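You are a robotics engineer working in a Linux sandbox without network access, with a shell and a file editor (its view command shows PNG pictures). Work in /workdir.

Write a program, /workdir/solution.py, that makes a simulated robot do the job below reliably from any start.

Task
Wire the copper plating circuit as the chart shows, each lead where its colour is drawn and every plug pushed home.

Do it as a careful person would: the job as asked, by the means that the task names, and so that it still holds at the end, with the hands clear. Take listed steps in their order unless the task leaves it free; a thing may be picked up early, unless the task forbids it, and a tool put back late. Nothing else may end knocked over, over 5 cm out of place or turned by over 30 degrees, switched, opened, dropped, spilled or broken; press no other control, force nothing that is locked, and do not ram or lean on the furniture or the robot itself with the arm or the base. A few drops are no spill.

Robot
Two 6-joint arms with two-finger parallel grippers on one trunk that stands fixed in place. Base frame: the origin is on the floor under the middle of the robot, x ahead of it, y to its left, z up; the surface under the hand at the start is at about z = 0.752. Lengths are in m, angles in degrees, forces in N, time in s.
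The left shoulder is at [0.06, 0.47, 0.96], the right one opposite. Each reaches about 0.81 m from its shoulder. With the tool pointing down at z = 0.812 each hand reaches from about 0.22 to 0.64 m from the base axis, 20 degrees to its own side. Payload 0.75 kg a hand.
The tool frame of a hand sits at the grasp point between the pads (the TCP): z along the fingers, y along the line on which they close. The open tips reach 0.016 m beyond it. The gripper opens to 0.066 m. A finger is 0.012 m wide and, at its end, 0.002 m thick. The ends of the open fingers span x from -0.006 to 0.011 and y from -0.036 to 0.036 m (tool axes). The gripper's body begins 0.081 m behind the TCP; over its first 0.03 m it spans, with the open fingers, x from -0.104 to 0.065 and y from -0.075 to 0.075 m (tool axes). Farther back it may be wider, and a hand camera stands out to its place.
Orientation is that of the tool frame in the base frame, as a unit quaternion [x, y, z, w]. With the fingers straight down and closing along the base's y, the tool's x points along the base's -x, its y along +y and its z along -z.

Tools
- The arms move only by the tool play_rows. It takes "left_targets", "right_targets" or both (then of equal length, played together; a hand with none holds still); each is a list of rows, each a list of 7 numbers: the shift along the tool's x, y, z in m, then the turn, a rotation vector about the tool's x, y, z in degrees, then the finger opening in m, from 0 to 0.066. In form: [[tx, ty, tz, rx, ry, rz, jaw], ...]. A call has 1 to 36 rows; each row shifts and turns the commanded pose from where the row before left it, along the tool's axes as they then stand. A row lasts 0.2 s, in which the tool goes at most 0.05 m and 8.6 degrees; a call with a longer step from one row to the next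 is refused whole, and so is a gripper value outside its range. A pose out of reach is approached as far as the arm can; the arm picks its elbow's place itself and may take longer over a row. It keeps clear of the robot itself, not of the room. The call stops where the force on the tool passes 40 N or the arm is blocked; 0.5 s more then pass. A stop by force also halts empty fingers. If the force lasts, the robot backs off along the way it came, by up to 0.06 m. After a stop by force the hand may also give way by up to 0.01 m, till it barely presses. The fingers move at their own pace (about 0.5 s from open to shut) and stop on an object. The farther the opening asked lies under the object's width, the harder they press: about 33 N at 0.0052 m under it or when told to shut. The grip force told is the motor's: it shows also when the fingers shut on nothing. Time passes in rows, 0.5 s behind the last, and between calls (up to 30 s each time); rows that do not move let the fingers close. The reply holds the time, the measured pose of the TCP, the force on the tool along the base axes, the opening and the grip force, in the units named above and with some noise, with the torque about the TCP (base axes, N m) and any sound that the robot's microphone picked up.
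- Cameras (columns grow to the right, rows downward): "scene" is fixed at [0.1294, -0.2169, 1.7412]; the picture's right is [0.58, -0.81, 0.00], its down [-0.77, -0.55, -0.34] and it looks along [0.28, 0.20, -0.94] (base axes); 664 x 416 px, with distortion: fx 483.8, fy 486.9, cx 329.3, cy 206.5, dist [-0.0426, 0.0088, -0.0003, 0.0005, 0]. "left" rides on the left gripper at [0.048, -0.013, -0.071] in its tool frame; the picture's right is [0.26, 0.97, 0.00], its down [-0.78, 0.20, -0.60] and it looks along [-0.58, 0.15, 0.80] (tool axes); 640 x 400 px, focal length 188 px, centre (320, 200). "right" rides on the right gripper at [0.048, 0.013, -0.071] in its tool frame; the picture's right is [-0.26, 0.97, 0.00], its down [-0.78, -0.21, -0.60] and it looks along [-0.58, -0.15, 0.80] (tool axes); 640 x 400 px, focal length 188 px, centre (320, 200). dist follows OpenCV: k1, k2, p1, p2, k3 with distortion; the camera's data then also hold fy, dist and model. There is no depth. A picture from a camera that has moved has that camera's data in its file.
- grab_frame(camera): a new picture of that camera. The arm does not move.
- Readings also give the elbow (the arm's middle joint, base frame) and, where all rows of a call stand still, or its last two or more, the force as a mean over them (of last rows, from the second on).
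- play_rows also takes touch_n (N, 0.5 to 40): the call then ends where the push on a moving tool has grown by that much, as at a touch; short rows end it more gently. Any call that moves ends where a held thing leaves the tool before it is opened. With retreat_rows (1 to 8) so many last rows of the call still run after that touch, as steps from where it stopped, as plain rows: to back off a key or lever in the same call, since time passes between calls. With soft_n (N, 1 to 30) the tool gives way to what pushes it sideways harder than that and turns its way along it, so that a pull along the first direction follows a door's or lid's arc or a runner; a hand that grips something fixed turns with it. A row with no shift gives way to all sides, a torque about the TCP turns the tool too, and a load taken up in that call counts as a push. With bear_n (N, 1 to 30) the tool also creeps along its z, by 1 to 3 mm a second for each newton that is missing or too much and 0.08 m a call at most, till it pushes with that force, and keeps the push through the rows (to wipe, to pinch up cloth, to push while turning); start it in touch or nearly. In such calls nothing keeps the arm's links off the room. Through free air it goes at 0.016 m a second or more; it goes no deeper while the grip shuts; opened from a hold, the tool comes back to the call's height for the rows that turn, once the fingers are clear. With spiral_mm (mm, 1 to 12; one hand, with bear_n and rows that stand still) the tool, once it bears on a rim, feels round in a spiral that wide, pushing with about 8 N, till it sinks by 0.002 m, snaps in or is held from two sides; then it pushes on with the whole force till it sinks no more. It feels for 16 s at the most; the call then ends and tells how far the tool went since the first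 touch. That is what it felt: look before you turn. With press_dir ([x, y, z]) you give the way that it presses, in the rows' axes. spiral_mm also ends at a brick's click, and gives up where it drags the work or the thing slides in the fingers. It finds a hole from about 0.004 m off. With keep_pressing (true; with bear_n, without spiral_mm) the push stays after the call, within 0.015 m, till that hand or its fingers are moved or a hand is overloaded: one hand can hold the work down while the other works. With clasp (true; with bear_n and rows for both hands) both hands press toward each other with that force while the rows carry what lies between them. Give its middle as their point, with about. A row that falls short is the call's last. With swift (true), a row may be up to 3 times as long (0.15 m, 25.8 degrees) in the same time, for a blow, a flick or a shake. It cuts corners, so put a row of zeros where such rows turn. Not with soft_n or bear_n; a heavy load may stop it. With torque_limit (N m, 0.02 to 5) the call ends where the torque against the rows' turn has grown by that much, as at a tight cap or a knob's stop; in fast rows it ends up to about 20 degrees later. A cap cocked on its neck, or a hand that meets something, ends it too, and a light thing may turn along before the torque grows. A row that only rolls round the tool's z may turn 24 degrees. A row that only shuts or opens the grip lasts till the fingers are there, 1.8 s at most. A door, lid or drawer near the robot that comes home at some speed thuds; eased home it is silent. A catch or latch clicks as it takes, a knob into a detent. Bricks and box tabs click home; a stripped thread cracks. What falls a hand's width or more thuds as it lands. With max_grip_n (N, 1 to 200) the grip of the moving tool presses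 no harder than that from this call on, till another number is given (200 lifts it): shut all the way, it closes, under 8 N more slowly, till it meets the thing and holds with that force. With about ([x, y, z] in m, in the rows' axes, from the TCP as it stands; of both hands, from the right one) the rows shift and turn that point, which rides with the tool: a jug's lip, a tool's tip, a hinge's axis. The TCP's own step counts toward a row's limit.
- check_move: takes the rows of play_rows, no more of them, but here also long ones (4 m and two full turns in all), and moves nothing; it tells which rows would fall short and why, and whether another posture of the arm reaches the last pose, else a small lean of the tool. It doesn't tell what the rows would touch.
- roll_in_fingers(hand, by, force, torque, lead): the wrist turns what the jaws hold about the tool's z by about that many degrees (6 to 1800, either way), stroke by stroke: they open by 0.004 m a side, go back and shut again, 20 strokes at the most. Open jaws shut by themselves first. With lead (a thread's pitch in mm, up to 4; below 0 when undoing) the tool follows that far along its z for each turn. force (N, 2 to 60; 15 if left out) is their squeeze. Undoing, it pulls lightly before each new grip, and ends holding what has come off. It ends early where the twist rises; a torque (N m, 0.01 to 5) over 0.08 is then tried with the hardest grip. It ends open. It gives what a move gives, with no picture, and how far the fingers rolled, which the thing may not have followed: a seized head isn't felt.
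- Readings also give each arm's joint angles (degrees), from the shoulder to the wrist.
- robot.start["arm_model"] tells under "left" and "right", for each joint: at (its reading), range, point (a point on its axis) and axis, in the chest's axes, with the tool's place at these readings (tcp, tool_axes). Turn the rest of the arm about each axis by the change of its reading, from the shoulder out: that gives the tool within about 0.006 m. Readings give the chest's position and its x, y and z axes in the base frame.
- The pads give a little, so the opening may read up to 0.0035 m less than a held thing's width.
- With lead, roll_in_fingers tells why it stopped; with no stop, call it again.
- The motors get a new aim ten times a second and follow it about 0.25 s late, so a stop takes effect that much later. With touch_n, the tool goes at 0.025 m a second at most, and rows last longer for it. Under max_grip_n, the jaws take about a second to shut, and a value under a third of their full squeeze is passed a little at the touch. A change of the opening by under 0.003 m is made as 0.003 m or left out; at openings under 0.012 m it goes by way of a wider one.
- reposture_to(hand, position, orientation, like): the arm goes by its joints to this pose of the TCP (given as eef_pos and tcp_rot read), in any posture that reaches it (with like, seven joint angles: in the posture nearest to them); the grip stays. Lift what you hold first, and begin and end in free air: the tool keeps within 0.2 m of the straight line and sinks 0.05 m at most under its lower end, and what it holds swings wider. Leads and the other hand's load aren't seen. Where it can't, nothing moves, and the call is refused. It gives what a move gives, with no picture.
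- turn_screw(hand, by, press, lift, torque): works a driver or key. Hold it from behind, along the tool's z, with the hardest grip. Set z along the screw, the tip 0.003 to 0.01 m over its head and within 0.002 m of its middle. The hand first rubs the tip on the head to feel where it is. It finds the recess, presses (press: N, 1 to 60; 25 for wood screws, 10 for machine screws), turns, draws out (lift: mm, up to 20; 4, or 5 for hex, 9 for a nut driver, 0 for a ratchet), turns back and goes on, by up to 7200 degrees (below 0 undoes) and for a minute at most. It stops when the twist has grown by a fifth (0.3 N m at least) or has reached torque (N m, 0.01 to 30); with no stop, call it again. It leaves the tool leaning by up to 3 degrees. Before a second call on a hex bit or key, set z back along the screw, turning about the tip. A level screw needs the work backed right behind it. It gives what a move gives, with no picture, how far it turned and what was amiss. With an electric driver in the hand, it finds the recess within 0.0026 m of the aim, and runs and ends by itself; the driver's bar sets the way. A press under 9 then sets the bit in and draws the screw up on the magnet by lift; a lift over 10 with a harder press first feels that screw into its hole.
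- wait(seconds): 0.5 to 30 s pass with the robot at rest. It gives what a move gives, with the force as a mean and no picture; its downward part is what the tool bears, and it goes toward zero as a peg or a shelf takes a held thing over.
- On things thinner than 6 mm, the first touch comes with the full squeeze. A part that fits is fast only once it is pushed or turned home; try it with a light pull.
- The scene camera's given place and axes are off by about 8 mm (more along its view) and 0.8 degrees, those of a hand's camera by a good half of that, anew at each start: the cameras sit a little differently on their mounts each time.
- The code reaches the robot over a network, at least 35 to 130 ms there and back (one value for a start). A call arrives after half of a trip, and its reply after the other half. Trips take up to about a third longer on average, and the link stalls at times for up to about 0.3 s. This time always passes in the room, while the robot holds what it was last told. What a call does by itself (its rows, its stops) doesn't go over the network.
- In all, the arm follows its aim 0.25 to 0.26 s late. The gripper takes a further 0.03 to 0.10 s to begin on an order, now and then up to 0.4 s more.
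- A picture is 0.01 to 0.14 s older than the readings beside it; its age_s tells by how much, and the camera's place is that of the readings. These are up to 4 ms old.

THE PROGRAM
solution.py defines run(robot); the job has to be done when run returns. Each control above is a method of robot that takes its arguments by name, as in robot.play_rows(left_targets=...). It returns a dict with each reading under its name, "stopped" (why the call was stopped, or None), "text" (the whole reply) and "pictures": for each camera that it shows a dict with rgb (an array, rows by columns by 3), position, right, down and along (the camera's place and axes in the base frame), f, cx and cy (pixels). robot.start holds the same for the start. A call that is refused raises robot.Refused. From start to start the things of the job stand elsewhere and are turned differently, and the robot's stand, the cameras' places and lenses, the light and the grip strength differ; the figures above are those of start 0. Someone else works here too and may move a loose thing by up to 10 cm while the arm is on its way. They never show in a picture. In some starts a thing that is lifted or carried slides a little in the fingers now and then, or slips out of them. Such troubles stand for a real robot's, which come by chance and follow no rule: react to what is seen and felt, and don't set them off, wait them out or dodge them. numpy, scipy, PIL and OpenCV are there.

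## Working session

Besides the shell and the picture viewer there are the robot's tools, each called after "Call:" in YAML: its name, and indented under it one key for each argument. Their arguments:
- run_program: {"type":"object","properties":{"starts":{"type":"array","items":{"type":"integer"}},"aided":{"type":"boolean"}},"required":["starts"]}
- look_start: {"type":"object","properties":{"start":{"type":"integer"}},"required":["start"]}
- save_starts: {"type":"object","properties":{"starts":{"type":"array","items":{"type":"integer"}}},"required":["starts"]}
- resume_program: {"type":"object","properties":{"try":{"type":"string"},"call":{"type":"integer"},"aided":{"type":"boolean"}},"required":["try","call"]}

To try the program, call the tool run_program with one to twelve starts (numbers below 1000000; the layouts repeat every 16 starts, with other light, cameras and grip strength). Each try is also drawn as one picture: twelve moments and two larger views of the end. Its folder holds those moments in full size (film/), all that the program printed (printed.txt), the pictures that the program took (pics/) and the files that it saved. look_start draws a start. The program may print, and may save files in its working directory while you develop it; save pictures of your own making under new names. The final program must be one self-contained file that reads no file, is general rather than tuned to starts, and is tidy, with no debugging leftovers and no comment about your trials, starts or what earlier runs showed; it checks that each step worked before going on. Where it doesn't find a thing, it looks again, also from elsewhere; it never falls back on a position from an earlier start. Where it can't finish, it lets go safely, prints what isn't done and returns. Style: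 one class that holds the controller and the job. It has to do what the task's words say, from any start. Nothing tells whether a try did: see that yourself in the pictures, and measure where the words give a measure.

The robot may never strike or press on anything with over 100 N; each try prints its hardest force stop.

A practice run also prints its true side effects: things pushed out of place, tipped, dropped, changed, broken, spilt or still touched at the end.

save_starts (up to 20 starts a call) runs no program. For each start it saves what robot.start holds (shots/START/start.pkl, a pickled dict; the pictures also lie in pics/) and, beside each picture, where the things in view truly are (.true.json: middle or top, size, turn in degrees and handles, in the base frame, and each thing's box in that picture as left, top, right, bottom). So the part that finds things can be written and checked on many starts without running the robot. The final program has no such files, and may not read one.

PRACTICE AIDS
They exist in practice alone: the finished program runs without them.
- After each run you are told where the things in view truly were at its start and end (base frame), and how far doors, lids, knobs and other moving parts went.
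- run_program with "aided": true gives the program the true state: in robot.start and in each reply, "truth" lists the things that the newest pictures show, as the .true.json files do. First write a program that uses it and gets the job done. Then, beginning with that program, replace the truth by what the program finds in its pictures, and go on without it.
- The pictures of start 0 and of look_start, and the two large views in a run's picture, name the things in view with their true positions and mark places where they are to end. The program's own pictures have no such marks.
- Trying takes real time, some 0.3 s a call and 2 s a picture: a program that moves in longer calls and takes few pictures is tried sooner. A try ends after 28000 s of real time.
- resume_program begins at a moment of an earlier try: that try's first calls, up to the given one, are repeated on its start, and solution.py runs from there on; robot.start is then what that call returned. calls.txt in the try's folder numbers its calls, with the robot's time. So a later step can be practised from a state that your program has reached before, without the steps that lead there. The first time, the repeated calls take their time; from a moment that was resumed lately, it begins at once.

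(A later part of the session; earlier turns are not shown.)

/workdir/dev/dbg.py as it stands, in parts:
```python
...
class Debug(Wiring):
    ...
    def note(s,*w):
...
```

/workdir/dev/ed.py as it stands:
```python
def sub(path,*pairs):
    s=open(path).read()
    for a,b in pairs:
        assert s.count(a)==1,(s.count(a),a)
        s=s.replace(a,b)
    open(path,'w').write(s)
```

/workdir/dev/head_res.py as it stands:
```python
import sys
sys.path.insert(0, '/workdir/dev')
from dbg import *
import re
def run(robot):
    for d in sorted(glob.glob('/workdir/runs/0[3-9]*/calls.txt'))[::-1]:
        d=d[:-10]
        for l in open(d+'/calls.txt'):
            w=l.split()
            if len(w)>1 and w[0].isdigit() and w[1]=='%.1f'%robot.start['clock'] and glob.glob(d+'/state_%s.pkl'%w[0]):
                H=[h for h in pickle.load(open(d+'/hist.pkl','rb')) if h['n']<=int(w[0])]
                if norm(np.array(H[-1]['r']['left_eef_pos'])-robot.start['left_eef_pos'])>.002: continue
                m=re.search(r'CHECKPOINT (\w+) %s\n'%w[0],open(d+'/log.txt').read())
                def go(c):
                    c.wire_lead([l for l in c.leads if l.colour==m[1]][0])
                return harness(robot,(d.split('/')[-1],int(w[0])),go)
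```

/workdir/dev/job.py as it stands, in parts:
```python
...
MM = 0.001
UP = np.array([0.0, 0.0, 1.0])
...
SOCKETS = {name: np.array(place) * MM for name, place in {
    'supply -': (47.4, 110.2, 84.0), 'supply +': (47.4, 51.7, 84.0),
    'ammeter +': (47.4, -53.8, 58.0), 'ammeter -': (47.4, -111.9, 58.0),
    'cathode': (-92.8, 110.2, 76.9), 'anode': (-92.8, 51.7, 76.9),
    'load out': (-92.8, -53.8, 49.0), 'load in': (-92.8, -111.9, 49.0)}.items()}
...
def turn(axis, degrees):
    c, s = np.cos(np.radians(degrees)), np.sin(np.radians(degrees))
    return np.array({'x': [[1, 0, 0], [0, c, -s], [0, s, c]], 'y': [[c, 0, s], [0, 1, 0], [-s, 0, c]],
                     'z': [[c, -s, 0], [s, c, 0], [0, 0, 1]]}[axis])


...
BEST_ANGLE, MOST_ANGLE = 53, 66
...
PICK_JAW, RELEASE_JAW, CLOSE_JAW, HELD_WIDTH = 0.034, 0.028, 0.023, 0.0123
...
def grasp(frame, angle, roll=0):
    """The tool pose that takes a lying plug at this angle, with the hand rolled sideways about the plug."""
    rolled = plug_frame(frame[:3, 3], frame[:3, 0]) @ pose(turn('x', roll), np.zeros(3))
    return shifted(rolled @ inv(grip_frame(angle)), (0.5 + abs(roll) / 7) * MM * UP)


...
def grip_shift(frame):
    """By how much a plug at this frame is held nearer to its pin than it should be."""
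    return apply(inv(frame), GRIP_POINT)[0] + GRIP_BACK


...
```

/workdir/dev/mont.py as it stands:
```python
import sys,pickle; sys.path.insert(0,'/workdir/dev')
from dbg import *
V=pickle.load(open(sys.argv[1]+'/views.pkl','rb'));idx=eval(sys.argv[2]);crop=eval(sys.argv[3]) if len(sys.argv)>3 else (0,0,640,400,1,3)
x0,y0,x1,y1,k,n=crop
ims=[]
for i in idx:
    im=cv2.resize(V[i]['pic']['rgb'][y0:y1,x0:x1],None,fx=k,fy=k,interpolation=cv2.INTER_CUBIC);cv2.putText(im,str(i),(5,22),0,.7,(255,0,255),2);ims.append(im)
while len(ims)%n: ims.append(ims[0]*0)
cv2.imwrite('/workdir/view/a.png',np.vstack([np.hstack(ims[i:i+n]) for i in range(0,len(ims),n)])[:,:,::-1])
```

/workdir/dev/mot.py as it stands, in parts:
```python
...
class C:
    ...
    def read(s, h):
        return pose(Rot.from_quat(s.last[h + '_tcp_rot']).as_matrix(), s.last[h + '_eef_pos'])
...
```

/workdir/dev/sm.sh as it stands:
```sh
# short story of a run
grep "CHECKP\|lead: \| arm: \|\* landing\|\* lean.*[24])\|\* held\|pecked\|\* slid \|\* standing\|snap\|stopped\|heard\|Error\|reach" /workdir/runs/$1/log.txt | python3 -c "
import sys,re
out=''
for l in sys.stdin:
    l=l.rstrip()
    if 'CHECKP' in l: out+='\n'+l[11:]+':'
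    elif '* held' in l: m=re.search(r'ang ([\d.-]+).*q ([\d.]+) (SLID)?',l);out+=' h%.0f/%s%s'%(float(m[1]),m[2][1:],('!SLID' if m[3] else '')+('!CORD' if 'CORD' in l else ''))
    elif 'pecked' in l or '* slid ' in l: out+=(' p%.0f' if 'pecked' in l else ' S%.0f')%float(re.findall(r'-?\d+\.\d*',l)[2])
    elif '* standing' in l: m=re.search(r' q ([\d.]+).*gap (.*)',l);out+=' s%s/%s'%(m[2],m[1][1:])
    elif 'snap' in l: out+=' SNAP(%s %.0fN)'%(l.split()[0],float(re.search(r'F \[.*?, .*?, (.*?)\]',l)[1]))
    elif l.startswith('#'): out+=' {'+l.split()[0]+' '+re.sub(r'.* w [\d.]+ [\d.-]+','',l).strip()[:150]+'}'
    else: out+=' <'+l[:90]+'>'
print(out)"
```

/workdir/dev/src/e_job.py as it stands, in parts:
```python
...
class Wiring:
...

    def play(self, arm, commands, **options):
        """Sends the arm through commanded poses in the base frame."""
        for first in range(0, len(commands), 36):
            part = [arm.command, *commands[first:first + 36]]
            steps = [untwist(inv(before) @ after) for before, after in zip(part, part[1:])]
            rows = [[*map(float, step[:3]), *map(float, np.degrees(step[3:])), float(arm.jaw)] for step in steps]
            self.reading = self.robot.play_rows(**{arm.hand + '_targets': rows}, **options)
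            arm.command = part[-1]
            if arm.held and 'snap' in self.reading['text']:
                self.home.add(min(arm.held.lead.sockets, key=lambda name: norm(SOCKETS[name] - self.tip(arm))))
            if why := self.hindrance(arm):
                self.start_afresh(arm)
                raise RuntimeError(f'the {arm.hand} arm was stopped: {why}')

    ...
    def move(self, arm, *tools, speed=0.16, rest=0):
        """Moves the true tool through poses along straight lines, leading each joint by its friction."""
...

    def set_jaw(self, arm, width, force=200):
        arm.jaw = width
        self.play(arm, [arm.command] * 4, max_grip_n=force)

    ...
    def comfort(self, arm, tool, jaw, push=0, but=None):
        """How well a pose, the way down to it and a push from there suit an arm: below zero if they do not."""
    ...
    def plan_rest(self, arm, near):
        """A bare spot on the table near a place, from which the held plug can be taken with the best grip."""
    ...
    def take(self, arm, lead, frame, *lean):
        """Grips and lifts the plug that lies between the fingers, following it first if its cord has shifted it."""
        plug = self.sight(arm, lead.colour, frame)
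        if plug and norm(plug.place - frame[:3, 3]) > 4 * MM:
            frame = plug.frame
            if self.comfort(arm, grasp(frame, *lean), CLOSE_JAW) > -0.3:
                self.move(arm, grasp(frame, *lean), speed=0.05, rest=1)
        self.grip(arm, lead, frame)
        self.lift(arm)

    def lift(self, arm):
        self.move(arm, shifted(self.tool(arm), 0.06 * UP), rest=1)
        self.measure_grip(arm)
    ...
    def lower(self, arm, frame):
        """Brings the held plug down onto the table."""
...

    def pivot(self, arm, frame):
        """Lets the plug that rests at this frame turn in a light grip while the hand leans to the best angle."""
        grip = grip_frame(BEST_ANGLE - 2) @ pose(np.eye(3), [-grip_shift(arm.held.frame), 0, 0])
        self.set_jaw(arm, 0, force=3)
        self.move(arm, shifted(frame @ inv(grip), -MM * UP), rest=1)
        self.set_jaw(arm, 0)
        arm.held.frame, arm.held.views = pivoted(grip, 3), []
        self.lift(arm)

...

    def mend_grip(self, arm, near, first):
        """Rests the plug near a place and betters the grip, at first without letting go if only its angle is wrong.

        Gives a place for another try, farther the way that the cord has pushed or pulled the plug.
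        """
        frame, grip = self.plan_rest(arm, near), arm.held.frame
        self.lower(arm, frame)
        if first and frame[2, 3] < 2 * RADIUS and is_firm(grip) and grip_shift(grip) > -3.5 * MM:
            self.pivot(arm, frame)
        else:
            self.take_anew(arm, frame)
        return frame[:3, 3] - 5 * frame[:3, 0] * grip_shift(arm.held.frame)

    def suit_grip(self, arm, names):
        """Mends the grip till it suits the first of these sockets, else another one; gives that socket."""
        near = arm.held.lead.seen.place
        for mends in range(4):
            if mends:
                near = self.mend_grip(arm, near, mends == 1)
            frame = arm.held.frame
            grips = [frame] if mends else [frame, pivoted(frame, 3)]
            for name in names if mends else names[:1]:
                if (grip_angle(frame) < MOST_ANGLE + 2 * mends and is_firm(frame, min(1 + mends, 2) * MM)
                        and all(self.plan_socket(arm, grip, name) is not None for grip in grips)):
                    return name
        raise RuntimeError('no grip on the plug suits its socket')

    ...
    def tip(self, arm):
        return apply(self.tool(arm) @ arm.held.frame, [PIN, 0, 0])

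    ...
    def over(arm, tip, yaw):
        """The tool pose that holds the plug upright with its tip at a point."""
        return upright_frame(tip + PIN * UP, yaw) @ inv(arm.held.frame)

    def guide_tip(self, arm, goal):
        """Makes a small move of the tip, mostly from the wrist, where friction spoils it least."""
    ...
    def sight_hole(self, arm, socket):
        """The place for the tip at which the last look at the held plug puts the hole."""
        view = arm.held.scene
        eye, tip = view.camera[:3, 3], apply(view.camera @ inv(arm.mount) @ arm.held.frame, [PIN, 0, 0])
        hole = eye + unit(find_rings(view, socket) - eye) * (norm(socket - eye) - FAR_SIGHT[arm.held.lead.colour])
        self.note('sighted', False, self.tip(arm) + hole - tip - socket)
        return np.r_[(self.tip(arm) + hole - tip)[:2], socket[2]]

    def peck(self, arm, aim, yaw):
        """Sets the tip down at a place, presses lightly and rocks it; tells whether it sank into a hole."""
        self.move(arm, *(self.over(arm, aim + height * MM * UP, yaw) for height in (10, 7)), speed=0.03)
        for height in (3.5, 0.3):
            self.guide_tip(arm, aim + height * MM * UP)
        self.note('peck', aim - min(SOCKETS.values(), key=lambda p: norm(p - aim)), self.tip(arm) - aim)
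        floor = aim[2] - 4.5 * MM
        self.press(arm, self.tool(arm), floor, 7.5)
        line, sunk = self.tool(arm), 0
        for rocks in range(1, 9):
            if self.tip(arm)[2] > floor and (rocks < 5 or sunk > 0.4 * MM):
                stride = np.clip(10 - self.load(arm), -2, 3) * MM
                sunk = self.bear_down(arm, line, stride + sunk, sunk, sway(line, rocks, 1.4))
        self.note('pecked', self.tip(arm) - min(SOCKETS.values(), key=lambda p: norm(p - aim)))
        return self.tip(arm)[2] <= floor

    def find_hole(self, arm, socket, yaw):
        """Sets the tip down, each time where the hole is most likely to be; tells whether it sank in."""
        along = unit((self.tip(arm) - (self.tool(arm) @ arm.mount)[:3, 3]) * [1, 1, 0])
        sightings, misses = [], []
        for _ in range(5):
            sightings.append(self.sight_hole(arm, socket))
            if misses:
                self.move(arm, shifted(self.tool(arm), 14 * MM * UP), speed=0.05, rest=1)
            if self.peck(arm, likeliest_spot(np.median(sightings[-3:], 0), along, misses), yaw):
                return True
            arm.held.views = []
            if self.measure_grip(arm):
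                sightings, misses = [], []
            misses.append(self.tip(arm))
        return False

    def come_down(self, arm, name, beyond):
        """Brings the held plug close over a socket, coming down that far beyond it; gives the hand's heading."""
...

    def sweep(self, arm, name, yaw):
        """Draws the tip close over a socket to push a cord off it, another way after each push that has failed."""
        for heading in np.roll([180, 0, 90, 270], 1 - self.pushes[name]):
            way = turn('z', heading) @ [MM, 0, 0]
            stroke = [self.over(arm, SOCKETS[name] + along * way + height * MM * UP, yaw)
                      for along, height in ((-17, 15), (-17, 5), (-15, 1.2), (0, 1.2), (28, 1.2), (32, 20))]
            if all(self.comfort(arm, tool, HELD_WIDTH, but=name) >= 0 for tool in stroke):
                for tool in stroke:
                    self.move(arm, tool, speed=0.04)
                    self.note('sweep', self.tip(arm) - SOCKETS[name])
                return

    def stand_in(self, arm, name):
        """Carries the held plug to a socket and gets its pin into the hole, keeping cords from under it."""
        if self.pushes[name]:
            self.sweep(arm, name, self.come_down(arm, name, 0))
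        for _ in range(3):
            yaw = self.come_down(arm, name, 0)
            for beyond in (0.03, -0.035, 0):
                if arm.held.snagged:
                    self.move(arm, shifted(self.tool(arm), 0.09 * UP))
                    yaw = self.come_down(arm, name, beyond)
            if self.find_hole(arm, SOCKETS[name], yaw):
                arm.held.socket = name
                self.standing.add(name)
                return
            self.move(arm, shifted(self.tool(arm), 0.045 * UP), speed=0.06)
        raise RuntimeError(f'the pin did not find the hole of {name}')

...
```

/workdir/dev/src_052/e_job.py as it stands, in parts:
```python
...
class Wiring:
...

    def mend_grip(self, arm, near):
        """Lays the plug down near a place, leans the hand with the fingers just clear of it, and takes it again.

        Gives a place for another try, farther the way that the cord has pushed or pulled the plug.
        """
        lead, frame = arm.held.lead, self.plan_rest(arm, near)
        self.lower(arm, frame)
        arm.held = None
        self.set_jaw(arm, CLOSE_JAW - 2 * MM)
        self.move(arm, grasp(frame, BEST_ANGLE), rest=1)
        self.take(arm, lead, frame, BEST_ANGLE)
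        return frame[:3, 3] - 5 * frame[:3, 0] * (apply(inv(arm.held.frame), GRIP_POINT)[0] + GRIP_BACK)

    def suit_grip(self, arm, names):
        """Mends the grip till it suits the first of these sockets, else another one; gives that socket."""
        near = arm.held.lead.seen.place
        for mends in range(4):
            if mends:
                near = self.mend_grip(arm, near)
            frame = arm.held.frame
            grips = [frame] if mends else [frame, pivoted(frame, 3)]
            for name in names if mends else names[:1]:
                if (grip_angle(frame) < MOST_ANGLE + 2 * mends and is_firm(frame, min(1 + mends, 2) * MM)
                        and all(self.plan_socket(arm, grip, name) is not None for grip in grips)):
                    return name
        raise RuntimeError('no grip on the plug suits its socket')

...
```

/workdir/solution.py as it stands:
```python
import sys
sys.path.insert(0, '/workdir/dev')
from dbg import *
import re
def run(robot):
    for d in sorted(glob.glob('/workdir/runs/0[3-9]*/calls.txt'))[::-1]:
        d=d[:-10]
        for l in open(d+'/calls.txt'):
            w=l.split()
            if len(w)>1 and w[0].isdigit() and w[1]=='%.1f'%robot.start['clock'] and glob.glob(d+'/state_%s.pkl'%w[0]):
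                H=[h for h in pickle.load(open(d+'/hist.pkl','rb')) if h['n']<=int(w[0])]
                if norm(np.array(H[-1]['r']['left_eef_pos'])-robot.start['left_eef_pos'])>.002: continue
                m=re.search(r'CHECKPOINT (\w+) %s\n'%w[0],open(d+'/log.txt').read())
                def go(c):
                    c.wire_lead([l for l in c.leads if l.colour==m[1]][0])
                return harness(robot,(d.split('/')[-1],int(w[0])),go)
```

```bash
cd /workdir; python3 dev/mont.py runs/054_start209 "[4,5,8,9,13,16,17,21,22,23,24,25]" "(250,70,410,270,3,4)"; grep -v "\* press" runs/054_start209/log.txt | grep "look\|held\|pecked\|sighted" | cut -c1-170 | tail -32
```

```text
  * held red [14.3  0.9 19.7] ang 62.2 lean 1.1 q 0.51  0.51 0.45 
#175 look 16 left True q 0.37 n 0 s 1.0 [ 0.2  0.7 -0.4] [ 0.2 -0.2 -0. ]
  * held red [14.6  0.9 19.2] ang 63.3 lean 1.0 q 0.48  0.48 0.45 
  * sighted False [-0.8  0.1  0.7]
  * pecked [-2.   0.6  0.7]
#186 look 17 left True q 0.32 n 0 s 0.5 [-0.7  0.  -0.1] [ 0.  -0.1 -0.2]
  * held red [14.8  0.9 18.9] ang 63.5 lean 1.0 q 0.49  0.49 0.50 
  * sighted False [-1.5  0.3  0.6]
  * pecked [-1.3 -0.2  0.7]
#198 look 18 left True q 0.32 n 0 s 0.2 [-0.3 -0.1  0. ] [-0.1 -0.1 -0.1]
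  * held red [14.8  0.8 18.8] ang 63.7 lean 0.9 q 0.50  0.50 0.49 
  * sighted False [-1.4  0.6  0.5]
  * pecked [-1.  -1.6  0.5]
#209 look 19 left True q 0.32 n 0 s 0.1 [-0.1  0.1 -0.1] [-0.  -0.1 -0.1]
  * held red [14.8  0.8 18.7] ang 63.2 lean 1.0 q 0.50  0.50 0.50 
  * sighted False [-1.6  0.3  0.6]
  * pecked [-1.5  1.2  0.7]
#222 look 20 left True q 0.32 n 0 s 0.2 [-0.3  0.1 -0.2] [-0.  -0.1 -0.1]
  * held red [14.9  0.7 18.6] ang 63.1 lean 0.5 q 0.50  0.50 0.50 
  * sighted False [-1.2  0.4  0.6]
  * pecked [-0.6  0.4  0.6]
#235 look 21 left True q 0.31 n 0 s 0.1 [-0.  -0.2 -0. ] [-0.1 -0.  -0.1]
  * held red [14.9  0.6 18.4] ang 63.0 lean 0.6 q 0.49  0.49 0.51 
#238 look 22 left True q 0.43 n 0 s 0.7 [ 0.3  0.4 -0.4] [ 0.2 -0.1  0. ]
  * held red [15.1  0.7 17.9] ang 63.4 lean 0.5 q 0.54  0.54 0.53 
#240 look 23 left True q 0.37 n 0 s 0.1 [-0.1  0.2  0.1] [-0.  -0.1 -0. ]
  * held red [15.9  0.3 16.6] ang 66.2 lean 0.0 q 0.55  0.55 0.50 
#242 look 24 left True q 0.34 n 0 s 0.1 [-0.2 -0.3  0. ] [-0.  -0.  -0.1]
  * held red [16.2  0.2 16.1] ang 67.6 lean -0.2 q 0.54  0.54 0.51 
  * sighted False [-1.6  0.5  0.9]
  * pecked [-1.7  1.  -4.6]
#264 look 25 left True q 0.33 n 0 s 0.1 [ 0.   0.1 -0.2] [-0.1 -0.  -0.1]
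```

View /workdir/view/a.png

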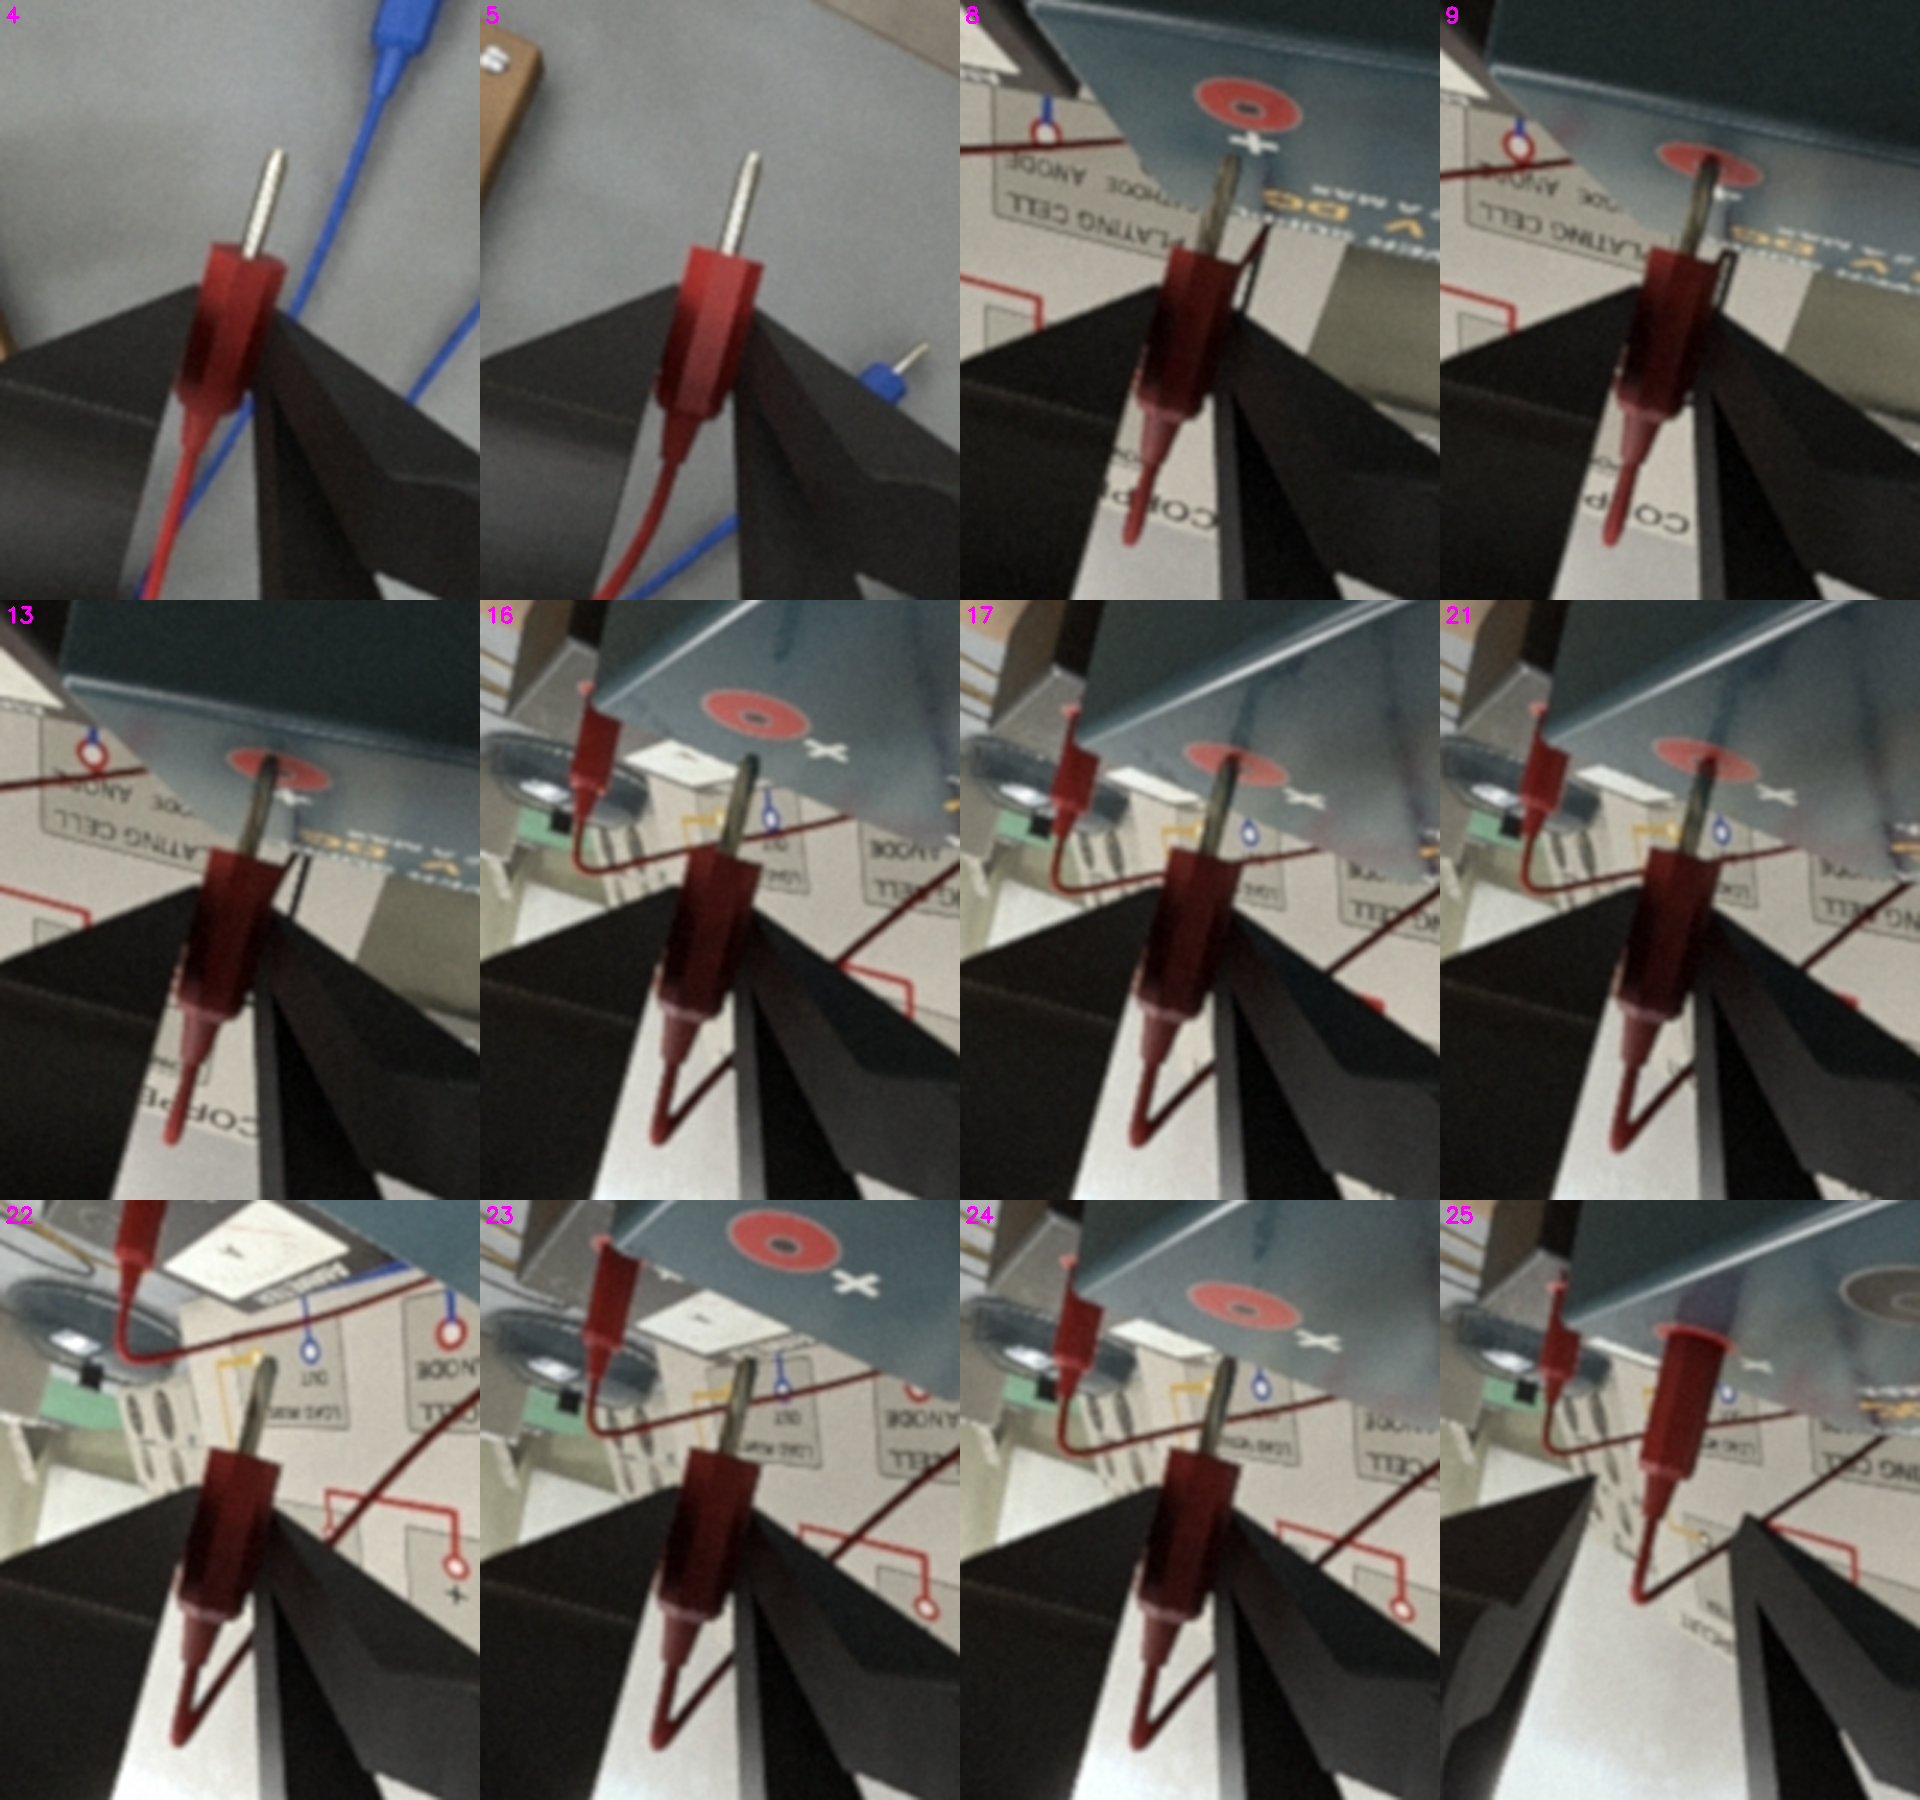

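```bash
cd /workdir; cp -r dev/src dev/src_055; cat dev/ed.py; cat > /tmp/e1.py <<'EOF'
import sys,re; sys.path.insert(0,'/workdir/dev')
from ed import sub
p='/workdir/dev/src/e_job.py'
s=open(p).read()
def cut(s,a,b):
    i=s.index(a);j=s.index(b,i);return s[:i]+s[j:]
s=cut(s,'    def pivot(self','    def mend_grip')
s=cut(s,'    def sweep(self','    def stand_in')
i=s.index('    def mend_grip');j=s.index('    def suit_grip')
s=s[:i]+'''    def mend_grip(self, arm, near):
        """Lays the plug down near a place, leans the hand with the fingers just clear of it, and takes it again.

        Gives a place for another try, farther the way that the cord has pushed or pulled the plug.
        """
        frame = self.plan_rest(arm, near)
        self.lower(arm, frame)
        lead, arm.held = arm.held.lead, None
        self.set_jaw(arm, CLOSE_JAW - 2 * MM)
        self.move(arm, grasp(frame, BEST_ANGLE), rest=1)
        self.take(arm, lead, frame, BEST_ANGLE)
        return frame[:3, 3] - 5 * frame[:3, 0] * grip_shift(arm.held.frame)

'''+s[j:]
open(p,'w').write(s)
sub(p,
('self.mend_grip(arm, near, mends == 1)','self.mend_grip(arm, near)'),
('''        self.lift(arm)

    def lift(self, arm):
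''',''),
('''    def set_jaw(self, arm, width, force=200):
        arm.jaw = width
        self.play(arm, [arm.command] * 4, max_grip_n=force)''','''    def set_jaw(self, arm, width):
        arm.jaw = width
        self.play(arm, [arm.command] * 4)'''),
('def play(self, arm, commands, **options):','def play(self, arm, commands):'),
("rows}, **options)","rows})"),
('''        if self.pushes[name]:
            self.sweep(arm, name, self.come_down(arm, name, 0))
''',''),
('''    def peck(self, arm, aim, yaw):
        """Sets the tip down at a place, presses lightly and rocks it; tells whether it sank into a hole."""
        self.move(arm, *(self.over(arm, aim + height * MM * UP, yaw) for height in (10, 7)), speed=0.03)
        for height in (3.5, 0.3):
            self.guide_tip(arm, aim + height * MM * UP)
''','''    def slide_in(self, arm, name, aim, yaw):
        """Brings the tip in low from one side, another after each failed push, so that the body holds cords off."""
        for heading in np.roll([0, 180, 90, 270], 1 - self.pushes[name]):
            way = turn('z', yaw + heading) @ [MM, 0, 0]
            path = [self.over(arm, aim + aside * way + height * MM * UP, yaw)
                    for aside, height in ((0, 45), (22, 45), (22, 14), (22, 7), (18, 4), (3, 3))]
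            if all(self.comfort(arm, tool, HELD_WIDTH, but=name) >= 0 for tool in path):
                for tool in path:
                    self.move(arm, tool, speed=0.05)
                    self.note('slide', self.tip(arm) - SOCKETS[name])
                return True
        return False

    def peck(self, arm, name, aim, yaw):
        """Sets the tip down at a place, presses lightly and rocks it; tells whether it sank into a hole."""
        low = self.pushes[name] and self.slide_in(arm, name, aim, yaw)
        if not low:
            self.move(arm, *(self.over(arm, aim + height * MM * UP, yaw) for height in (10, 7)), speed=0.03)
        for height in (2 if low else 3.5, 0.3):
            self.guide_tip(arm, aim + height * MM * UP)
'''),
('def find_hole(self, arm, socket, yaw):','def find_hole(self, arm, name, yaw):'),
('self.sight_hole(arm, socket))','self.sight_hole(arm, SOCKETS[name]))'),
('self.peck(arm, likeliest_spot','self.peck(arm, name, likeliest_spot'),
('self.find_hole(arm, SOCKETS[name], yaw)','self.find_hole(arm, name, yaw)'),
)
EOF
python3 /tmp/e1.py; sh dev/build.sh; cp dev/head_res.py solution.py; diff dev/src_052/e_job.py dev/src/e_job.py | head -230
```

```text
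def sub(path,*pairs):
    s=open(path).read()
    for a,b in pairs:
        assert s.count(a)==1,(s.count(a),a)
        s=s.replace(a,b)
    open(path,'w').write(s)
15c15
< TRAVEL_HEIGHT, HANGING_HEIGHT, MOST_FORCE = 0.2, 0.52, 37
---
> TRAVEL_HEIGHT, HANGING_HEIGHT, MOST_FORCE, MOST_PUSHES = 0.2, 0.52, 37, 6
30c30
<                                       stopover=None) for colour, sockets in CHART.items()]
---
>                                       stopover=None, landing=None) for colour, sockets in CHART.items()]
107c107
<     def play(self, arm, commands, **options):
---
>     def play(self, arm, commands):
113c113
<             self.reading = self.robot.play_rows(**{arm.hand + '_targets': rows}, **options)
---
>             self.reading = self.robot.play_rows(**{arm.hand + '_targets': rows})
173c173
<     def set_jaw(self, arm, width, force=200):
---
>     def set_jaw(self, arm, width):
175c175
<         self.play(arm, [arm.command] * 4, max_grip_n=force)
---
>         self.play(arm, [arm.command] * 4)
234c234
<         side, taken = SIDE[arm.hand], arm.held.lead.seen
---
>         side, taken, landing = SIDE[arm.hand], arm.held.lead.seen, arm.held.lead.landing
238a239,240
>         if landing is not None:
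>             cost += 4 * np.maximum(0.06 - np.abs(spots[:, 1] - landing[1]), 0)
278c280,281
<         arms = sorted(self.arms, key=lambda arm: -SIDE[arm.hand] * lead.seen.place[1] if lead.seen else 0)
---
>         last = lead.seen.place if lead.seen and lead.landing is None else lead.landing
>         arms = sorted(self.arms, key=lambda arm: 0 if last is None else -SIDE[arm.hand] * last[1])
282c285,286
<             plugs = find_plugs(view, lead.colour)
---
>             plugs = [plug for plug in find_plugs(view, lead.colour)
>                      if all(norm(plug.place - SOCKETS[name]) > 0.03 for name in self.standing)]
291a296
>                 lead.landing = None
377c382,385
<         self.move(arm, tool, speed=0.06, rest=1)
---
>         for height in (8 * MM, 0):
>             self.move(arm, shifted(tool, height * UP), speed=0.06, rest=1)
>         if self.load(arm) > 10:
>             self.relax(arm)
384c392
<         lead, frame = arm.held.lead, self.plan_rest(arm, near)
---
>         frame = self.plan_rest(arm, near)
386c394
<         arm.held = None
---
>         lead, arm.held = arm.held.lead, None
390c398
<         return frame[:3, 3] - 5 * frame[:3, 0] * (apply(inv(arm.held.frame), GRIP_POINT)[0] + GRIP_BACK)
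---
>         return frame[:3, 3] - 5 * frame[:3, 0] * grip_shift(arm.held.frame)
408c416,417
<         side, spot = SIDE[arm.hand], self.plan_landing(arm)
---
>         side, lead = SIDE[arm.hand], arm.held.lead
>         lead.landing = spot = self.plan_landing(arm)
417c426
<         arm.held.lead.astray, arm.held.lead.misses = False, []
---
>         lead.astray, lead.misses = False, []
533c542,555
<     def peck(self, arm, aim, yaw):
---
>     def slide_in(self, arm, name, aim, yaw):
>         """Brings the tip in low from one side, another after each failed push, so that the body holds cords off."""
>         for heading in np.roll([0, 180, 90, 270], 1 - self.pushes[name]):
>             way = turn('z', yaw + heading) @ [MM, 0, 0]
>             path = [self.over(arm, aim + aside * way + height * MM * UP, yaw)
>                     for aside, height in ((0, 45), (22, 45), (22, 14), (22, 7), (18, 4), (3, 3))]
>             if all(self.comfort(arm, tool, HELD_WIDTH, but=name) >= 0 for tool in path):
>                 for tool in path:
>                     self.move(arm, tool, speed=0.05)
>                     self.note('slide', self.tip(arm) - SOCKETS[name])
>                 return True
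>         return False
> 
>     def peck(self, arm, name, aim, yaw):
535,536c557,560
<         self.move(arm, *(self.over(arm, aim + height * MM * UP, yaw) for height in (10, 7)), speed=0.03)
<         for height in (3.5, 0.3):
---
>         low = self.pushes[name] and self.slide_in(arm, name, aim, yaw)
>         if not low:
>             self.move(arm, *(self.over(arm, aim + height * MM * UP, yaw) for height in (10, 7)), speed=0.03)
>         for height in (2 if low else 3.5, 0.3):
549c573
<     def find_hole(self, arm, socket, yaw):
---
>     def find_hole(self, arm, name, yaw):
554c578
<             sightings.append(self.sight_hole(arm, socket))
---
>             sightings.append(self.sight_hole(arm, SOCKETS[name]))
557c581
<             if self.peck(arm, likeliest_spot(np.median(sightings[-3:], 0), along, misses), yaw):
---
>             if self.peck(arm, name, likeliest_spot(np.median(sightings[-3:], 0), along, misses), yaw):
580c604
<         """Carries the held plug to a socket and gets its pin into the hole, coming in sideways to sweep off a cord."""
---
>         """Carries the held plug to a socket and gets its pin into the hole, keeping cords from under it."""
582c606
<             yaw = self.come_down(arm, name, (0, 0.03, -0.035, 0.03)[self.pushes[name] % 4])
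---
>             yaw = self.come_down(arm, name, 0)
587c611
<             if self.find_hole(arm, SOCKETS[name], yaw):
---
>             if self.find_hole(arm, name, yaw):
612,613c636
<         pushed = name in self.home or self.pushes[name] > 1
<         if plug.sure and plug.gap < 1.5 * MM:
---
>         if plug.sure and not plug.proud:
615c638
<         elif plug.sure and plug.gap > 2.7 * MM and pushed and self.pushes[name] < 4:
---
>         elif plug.sure and (name in self.home or self.pushes[name] > 1):
620a644,648
>     def unfinished(self, lead):
>         """A lead's sockets in which no plug is home, but for those where pushing has proved useless."""
>         return [name for name in lead.sockets
>                 if name not in self.standing or (name not in self.home and self.pushes[name] < MOST_PUSHES)]
> 
644c672
<         loose = [name for name in lead.sockets if name in self.standing - self.home]
---
>         loose = [name for name in self.unfinished(lead) if name in self.standing]
658c686
<             others = [other.colour for other in self.leads if other is not lead and not set(other.sockets) <= self.home]
---
>             others = [other.colour for other in self.leads if other is not lead and self.unfinished(other)]
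691,692c719,720
<         for _ in range(9):
<             if set(lead.sockets) <= self.home or failures > 3:
---
>         for _ in range(12):
>             if not self.unfinished(lead) or failures > 4:
740c768
<             if self.home == set(SOCKETS):
---
>             if not any(map(self.unfinished, self.leads)):
```

Call:
resume_program:
  try: "053_start202"
  call: 429

```text
start 202: the program crashed; ended at 603 s after 0 calls; force stops 0; side effects: none; picture: runs/056_start202/film.png
truly, at the start (base frame, m): red test lead middle [0.552, 0.134, 0.742]; red banana plug middle [0.412, 0.154, 0.747], turned -80.0 degrees; red banana plug middle [0.42, 0.111, 0.747], turned -80.0 degrees; yellow test lead middle [0.54, -0.414, 0.742]; yellow banana plug middle [0.428, -0.321, 0.747], turned -121.0 degrees; yellow banana plug middle [0.405, -0.359, 0.747], turned -121.0 degrees; blue test lead middle [0.456, 0.215, 0.743]; blue banana plug middle [0.31, 0.211, 0.747], turned -80.0 degrees; blue banana plug middle [0.318, 0.168, 0.747], turned -80.0 degrees; black test lead middle [0.419, -0.365, 0.747]; black banana plug middle [0.276, -0.384, 0.747], turned -73.0 degrees; black banana plug middle [0.289, -0.426, 0.747], turned -73.0 degrees; centrifuge rotor middle [0.335, -0.575, 0.761], turned -90.0 degrees; wiring chart middle [0.726, 0.007, 0.873], turned -97.0 degrees; centrifuge lid middle [0.555, -0.575, 0.777], turned -90.0 degrees
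truly, at the end (base frame, m): red test lead middle [0.519, -0.017, 0.792]; red banana plug middle [0.465, -0.152, 0.812], turned -116.0 degrees; red banana plug middle [0.379, 0.121, 0.747], turned 48.0 degrees; yellow test lead middle [0.446, -0.252, 0.8]; yellow banana plug middle [0.326, -0.21, 0.8], turned 93.0 degrees; yellow banana plug middle [0.465, -0.21, 0.81], turned -88.0 degrees; blue test lead middle [0.416, -0.113, 0.833]; blue banana plug middle [0.326, -0.048, 0.828], turned -120.0 degrees; blue banana plug middle [0.326, -0.152, 0.8], turned -130.0 degrees; black test lead middle [0.449, -0.045, 0.838]; black banana plug middle [0.465, 0.01, 0.836], turned -79.0 degrees; black banana plug middle [0.326, 0.01, 0.828], turned -59.0 degrees; wiring chart middle [0.726, 0.007, 0.873], turned -97.0 degrees; centrifuge rotor middle [0.335, -0.575, 0.761], turned -90.0 degrees; centrifuge lid middle [0.555, -0.575, 0.777], turned -90.0 degrees
Traceback (most recent call last):
  File "solution.py", line 12, in run
    if norm(np.array(H[-1]['r']['left_eef_pos'])-robot.start['left_eef_pos'])>.002: continue
                     ~^^^^
IndexError: list index out of range
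```

Call:
resume_program:
  try: "053_start209"
  call: 78

```text
start 209: the program crashed; ended at 111 s after 0 calls; force stops 0; side effects: none; picture: runs/057_start209/film.png
truly, at the start (base frame, m): red test lead middle [0.535, 0.163, 0.743]; red banana plug middle [0.388, 0.147, 0.747], turned -83.0 degrees; red banana plug middle [0.407, 0.105, 0.747], turned -80.0 degrees; yellow test lead middle [0.487, -0.371, 0.743]; yellow banana plug middle [0.36, -0.3, 0.747], turned -111.0 degrees; yellow banana plug middle [0.345, -0.341, 0.747], turned -111.0 degrees; blue test lead middle [0.531, 0.173, 0.744]; blue banana plug middle [0.415, 0.241, 0.747], turned -102.0 degrees; blue banana plug middle [0.375, 0.193, 0.747], turned -103.0 degrees; black test lead middle [0.454, -0.437, 0.743]; black banana plug middle [0.316, -0.392, 0.747], turned -99.0 degrees; black banana plug middle [0.309, -0.436, 0.747], turned -99.0 degrees
truly, at the end (base frame, m): red test lead middle [0.564, -0.011, 0.801]; red banana plug middle [0.515, -0.152, 0.81], turned -115.0 degrees; red banana plug middle [0.426, 0.133, 0.747], turned 62.0 degrees; yellow test lead middle [0.487, -0.371, 0.743]; blue test lead middle [0.511, 0.139, 0.743]; blue banana plug middle [0.412, 0.249, 0.747], turned -128.0 degrees; blue banana plug middle [0.375, 0.193, 0.747], turned -116.0 degrees; black test lead middle [0.454, -0.437, 0.743]; wiring chart middle [0.747, -0.234, 0.873], turned -96.0 degrees; centrifuge rotor middle [0.385, -0.575, 0.761], turned -90.0 degrees; centrifuge lid middle [0.605, -0.575, 0.777], turned -90.0 degrees
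Traceback (most recent call last):
  File "solution.py", line 12, in run
    if norm(np.array(H[-1]['r']['left_eef_pos'])-robot.start['left_eef_pos'])>.002: continue
                     ~^^^^
IndexError: list index out of range
```

```bash
cd /workdir; sed -i "s/                if norm(np.array(H\[-1\]/                if not H or norm(np.array(H[-1]/" dev/head_res.py; cp dev/head_res.py solution.py; grep "not H" solution.py
```

```text
                if not H or norm(np.array(H[-1]['r']['left_eef_pos'])-robot.start['left_eef_pos'])>.002: continue
```

Call:
resume_program:
  try: "053_start202"
  call: 429

```text
start 202: the program ran to its end; ended at 714 s after 91 calls; force stops 0; side effects: none; picture: runs/058_start202/film.png
truly, at the start (base frame, m): red test lead middle [0.552, 0.134, 0.742]; red banana plug middle [0.412, 0.154, 0.747], turned -80.0 degrees; red banana plug middle [0.42, 0.111, 0.747], turned -80.0 degrees; yellow test lead middle [0.54, -0.414, 0.742]; yellow banana plug middle [0.428, -0.321, 0.747], turned -121.0 degrees; yellow banana plug middle [0.405, -0.359, 0.747], turned -121.0 degrees; blue test lead middle [0.456, 0.215, 0.743]; blue banana plug middle [0.31, 0.211, 0.747], turned -80.0 degrees; blue banana plug middle [0.318, 0.168, 0.747], turned -80.0 degrees; black test lead middle [0.419, -0.365, 0.747]; black banana plug middle [0.276, -0.384, 0.747], turned -73.0 degrees; black banana plug middle [0.289, -0.426, 0.747], turned -73.0 degrees; centrifuge rotor middle [0.335, -0.575, 0.761], turned -90.0 degrees; wiring chart middle [0.726, 0.007, 0.873], turned -97.0 degrees; centrifuge lid middle [0.555, -0.575, 0.777], turned -90.0 degrees
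truly, at the end (base frame, m): red test lead middle [0.535, -0.112, 0.815]; red banana plug middle [0.465, -0.152, 0.811], turned -115.0 degrees; red banana plug middle [0.465, -0.048, 0.836], turned 69.0 degrees; yellow test lead middle [0.446, -0.252, 0.8]; yellow banana plug middle [0.326, -0.21, 0.8], turned 93.0 degrees; yellow banana plug middle [0.465, -0.21, 0.81], turned -88.0 degrees; blue test lead middle [0.417, -0.113, 0.833]; blue banana plug middle [0.326, -0.048, 0.828], turned -120.0 degrees; blue banana plug middle [0.326, -0.152, 0.8], turned -130.0 degrees; black test lead middle [0.447, -0.047, 0.836]; black banana plug middle [0.465, 0.01, 0.836], turned -79.0 degrees; black banana plug middle [0.326, 0.01, 0.828], turned -59.0 degrees; centrifuge rotor middle [0.335, -0.575, 0.761], turned -90.0 degrees; wiring chart middle [0.726, 0.007, 0.873], turned -97.0 degrees; centrifuge lid middle [0.555, -0.575, 0.777], turned -90.0 degrees; bench centrifuge middle [0.445, -0.775, 0.796], turned -90.0 degrees
 home 8, calls 520, clock 714, real 236 []
```

Call:
resume_program:
  try: "053_start209"
  call: 78

```text
start 209: the program ran to its end; ended at 199 s after 75 calls; force stops 0; side effects: none; picture: runs/059_start209/film.png
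truly, at the start (base frame, m): red test lead middle [0.535, 0.163, 0.743]; red banana plug middle [0.388, 0.147, 0.747], turned -83.0 degrees; red banana plug middle [0.407, 0.105, 0.747], turned -80.0 degrees; yellow test lead middle [0.487, -0.371, 0.743]; yellow banana plug middle [0.36, -0.3, 0.747], turned -111.0 degrees; yellow banana plug middle [0.345, -0.341, 0.747], turned -111.0 degrees; blue test lead middle [0.531, 0.173, 0.744]; blue banana plug middle [0.415, 0.241, 0.747], turned -102.0 degrees; blue banana plug middle [0.375, 0.193, 0.747], turned -103.0 degrees; black test lead middle [0.454, -0.437, 0.743]; black banana plug middle [0.316, -0.392, 0.747], turned -99.0 degrees; black banana plug middle [0.309, -0.436, 0.747], turned -99.0 degrees
truly, at the end (base frame, m): red test lead middle [0.595, -0.093, 0.821]; red banana plug middle [0.515, -0.152, 0.81], turned -113.0 degrees; red banana plug middle [0.515, -0.048, 0.836], turned 66.0 degrees; yellow test lead middle [0.487, -0.371, 0.743]; yellow banana plug middle [0.36, -0.3, 0.747], turned -111.0 degrees; yellow banana plug middle [0.345, -0.341, 0.747], turned -111.0 degrees; blue test lead middle [0.511, 0.139, 0.743]; blue banana plug middle [0.412, 0.249, 0.747], turned -128.0 degrees; blue banana plug middle [0.375, 0.193, 0.747], turned -116.0 degrees; black test lead middle [0.454, -0.437, 0.743]; black banana plug middle [0.316, -0.392, 0.747], turned -99.0 degrees; black banana plug middle [0.309, -0.436, 0.747], turned -99.0 degrees; centrifuge rotor middle [0.385, -0.575, 0.761], turned -90.0 degrees; wiring chart middle [0.747, -0.234, 0.873], turned -96.0 degrees; centrifuge lid middle [0.605, -0.575, 0.777], turned -90.0 degrees; bench centrifuge middle [0.495, -0.775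, 0.796], turned -90.0 degrees
 home 2, calls 153, clock 199, real 138 []
```

```bash
cd /workdir; sh dev/sm.sh 058_start202; sh dev/sm.sh 059_start209; grep "slide\|peck\|look" runs/058_start202/log.txt | cut -c1-100 | head -40; python3 dev/mont.py runs/058_start202 "[4,5,6,7]" "(200,60,480,310,1.75,4)"
```

```text
red 429: s3.6~2.7/.59 s3.1~2.8/.67 {#442 ['heard: pop']} h56/.37 h60/.57 h62/.50 h62/.52 p-5 SNAP(#467 20N) s1.6~1.7/.57
red 471: h79/.60 h53/.60 h54/.48 h56/.46 h54/.54 p-5 SNAP(#516 13N) s0.8~0.6/.64

red 78: h80/.61 h52/.57 h50/.47 h50/.43 h49/.43 p0 h51/.39 p0 h52/.47 p-5 SNAP(#149 14N) s0.7~0.4/.60
#431 look 0 right True q 0.41 n 0 s 0.2 [-0.1  0.4  0.2] [ 0.   0.  -0.1]
#433 look 1 right True q 0.35 n 0 s 0.1 [-0.3 -0.1  0.1] [-0.  -0.  -0.1]
#443 look 2 right True q 0.44 n 0 s 0.2 [0.2 0.7 0.2] [-0. -0. -0.]
#446 look 3 right True q 0.43 n 0 s 0.2 [-0.2  0.5  0.3] [-0.  0.  0.]
#448 look 4 right True q 0.42 n 0 s 0.2 [-0.1 -0.2 -0.2] [-0.  -0.1 -0. ]
#450 look 5 right True q 0.42 n 0 s 0.2 [-0.  -0.1  0.3] [ 0.  -0.  -0.1]
  * slide [-3.5 -1.7 41.6]
  * slide [20.7 -1.2 40.2]
  * slide [22.1 -0.  11.7]
  * slide [21.9  1.3  6. ]
  * slide [16.7  0.3  3.9]
  * slide [1.6 0.1 2.7]
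  * peck [-1.4  0.4  0. ] [-0.4  0.3  0.6] lag [-0.3 -0.3 -0.1 -0.7  0.3  0.7] F [1.0, -0.6, 1.7] 0.
  * pecked [-1.9  0.2 -5. ]
#471 look 6 right True q 0.32 n 0 s 0.1 [-0.3 -0.1  0. ] [-0.   0.  -0.1]
#474 look 7 left True q 0.49 n 0 s 0.2 [-0.1 -0.1  0.7] [-0. -0. -0.]
#476 look 8 left True q 0.37 n 0 s 0.1 [-0.4 -0.1  0.1] [ 0.  -0.  -0.1]
#478 look 9 left True q 0.38 n 0 s 0.4 [0.1 0.2 0.8] [-0.1  0.   0. ]
#480 look 10 left True q 0.26 n 0 s 0.1 [ 0.1  0.1 -0. ] [-0.1 -0.   0.1]
#486 look 11 left False q 0.21 n 0 s 0.2 [-0.2  0.2 -0.1] [-0.1 -0.   0.1]
#489 look 12 left True q 0.36 n 0 s 0.3 [-0.1  0.5  0.6] [0.1 0.  0. ]
#496 look 13 left False None
#499 look 14 left True q 0.39 n 0 s 0.2 [-0.4 -0.1 -0.3] [-0.  -0.1  0. ]
#501 look 15 left True q 0.38 n 0 s 0.2 [-0.4  0.4  0.2] [-0.  -0.   0.1]
#503 look 16 left True q 0.30 n 0 s 0.4 [-0.3  0.4 -0.1] [-0.  -0.1  0.1]
#505 look 17 left True q 0.29 n 0 s 0.2 [-0.4  0.1 -0.2] [-0.   0.   0.1]
  * peck [-0.8  0.5  0. ] [-0.1 -0.3 -0.7] lag [-0.1  0.4  0.6 -0.3  0.1  0.3] F [-1.7, 4.3, 2.2] 0.
  * pecked [ 0.1  0.4 -4.9]
#520 look 18 left True q 0.29 n 0 s 0.4 [-0.6  0.5  0.4] [-0.  -0.   0.1]
```

View /workdir/view/a.png

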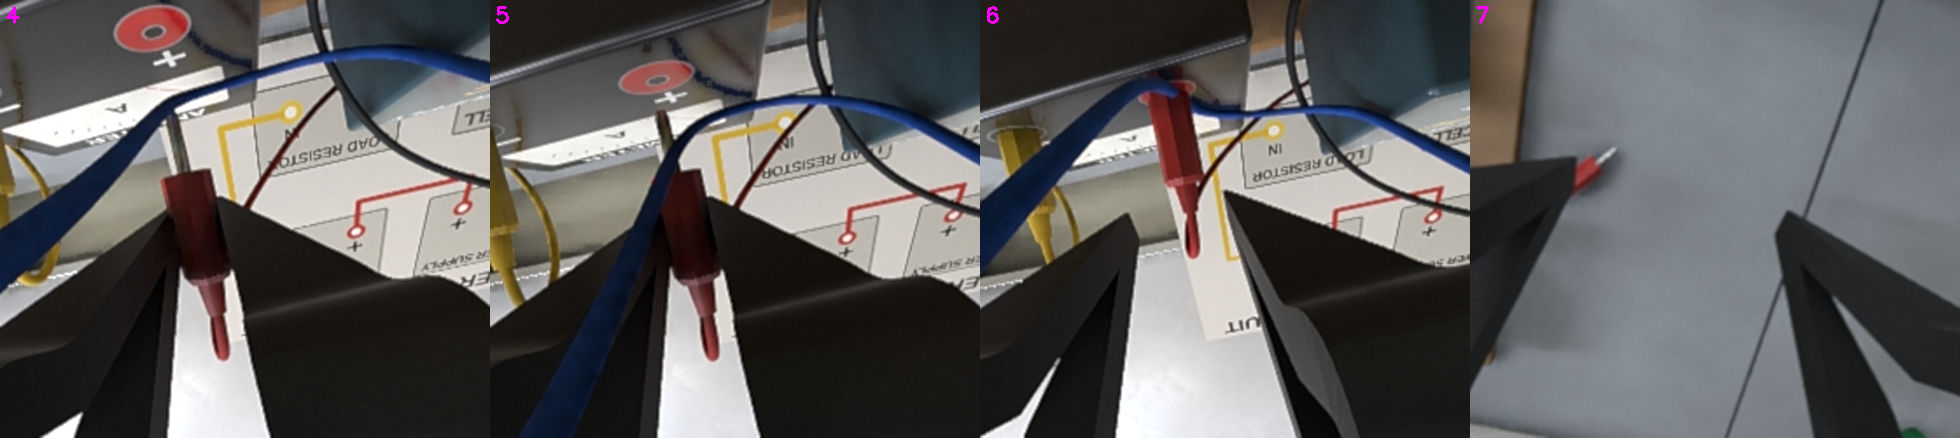

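```bash
cd /workdir; sed -i 's/np.roll(\[0, 180, 90, 270\]/np.roll([180, 0, 90, 270]/' dev/src/e_job.py; sh dev/build.sh; grep -n "np.roll(\[" dev/job.py
```

```text
1272:        for heading in np.roll([180, 0, 90, 270], 1 - self.pushes[name]):
```

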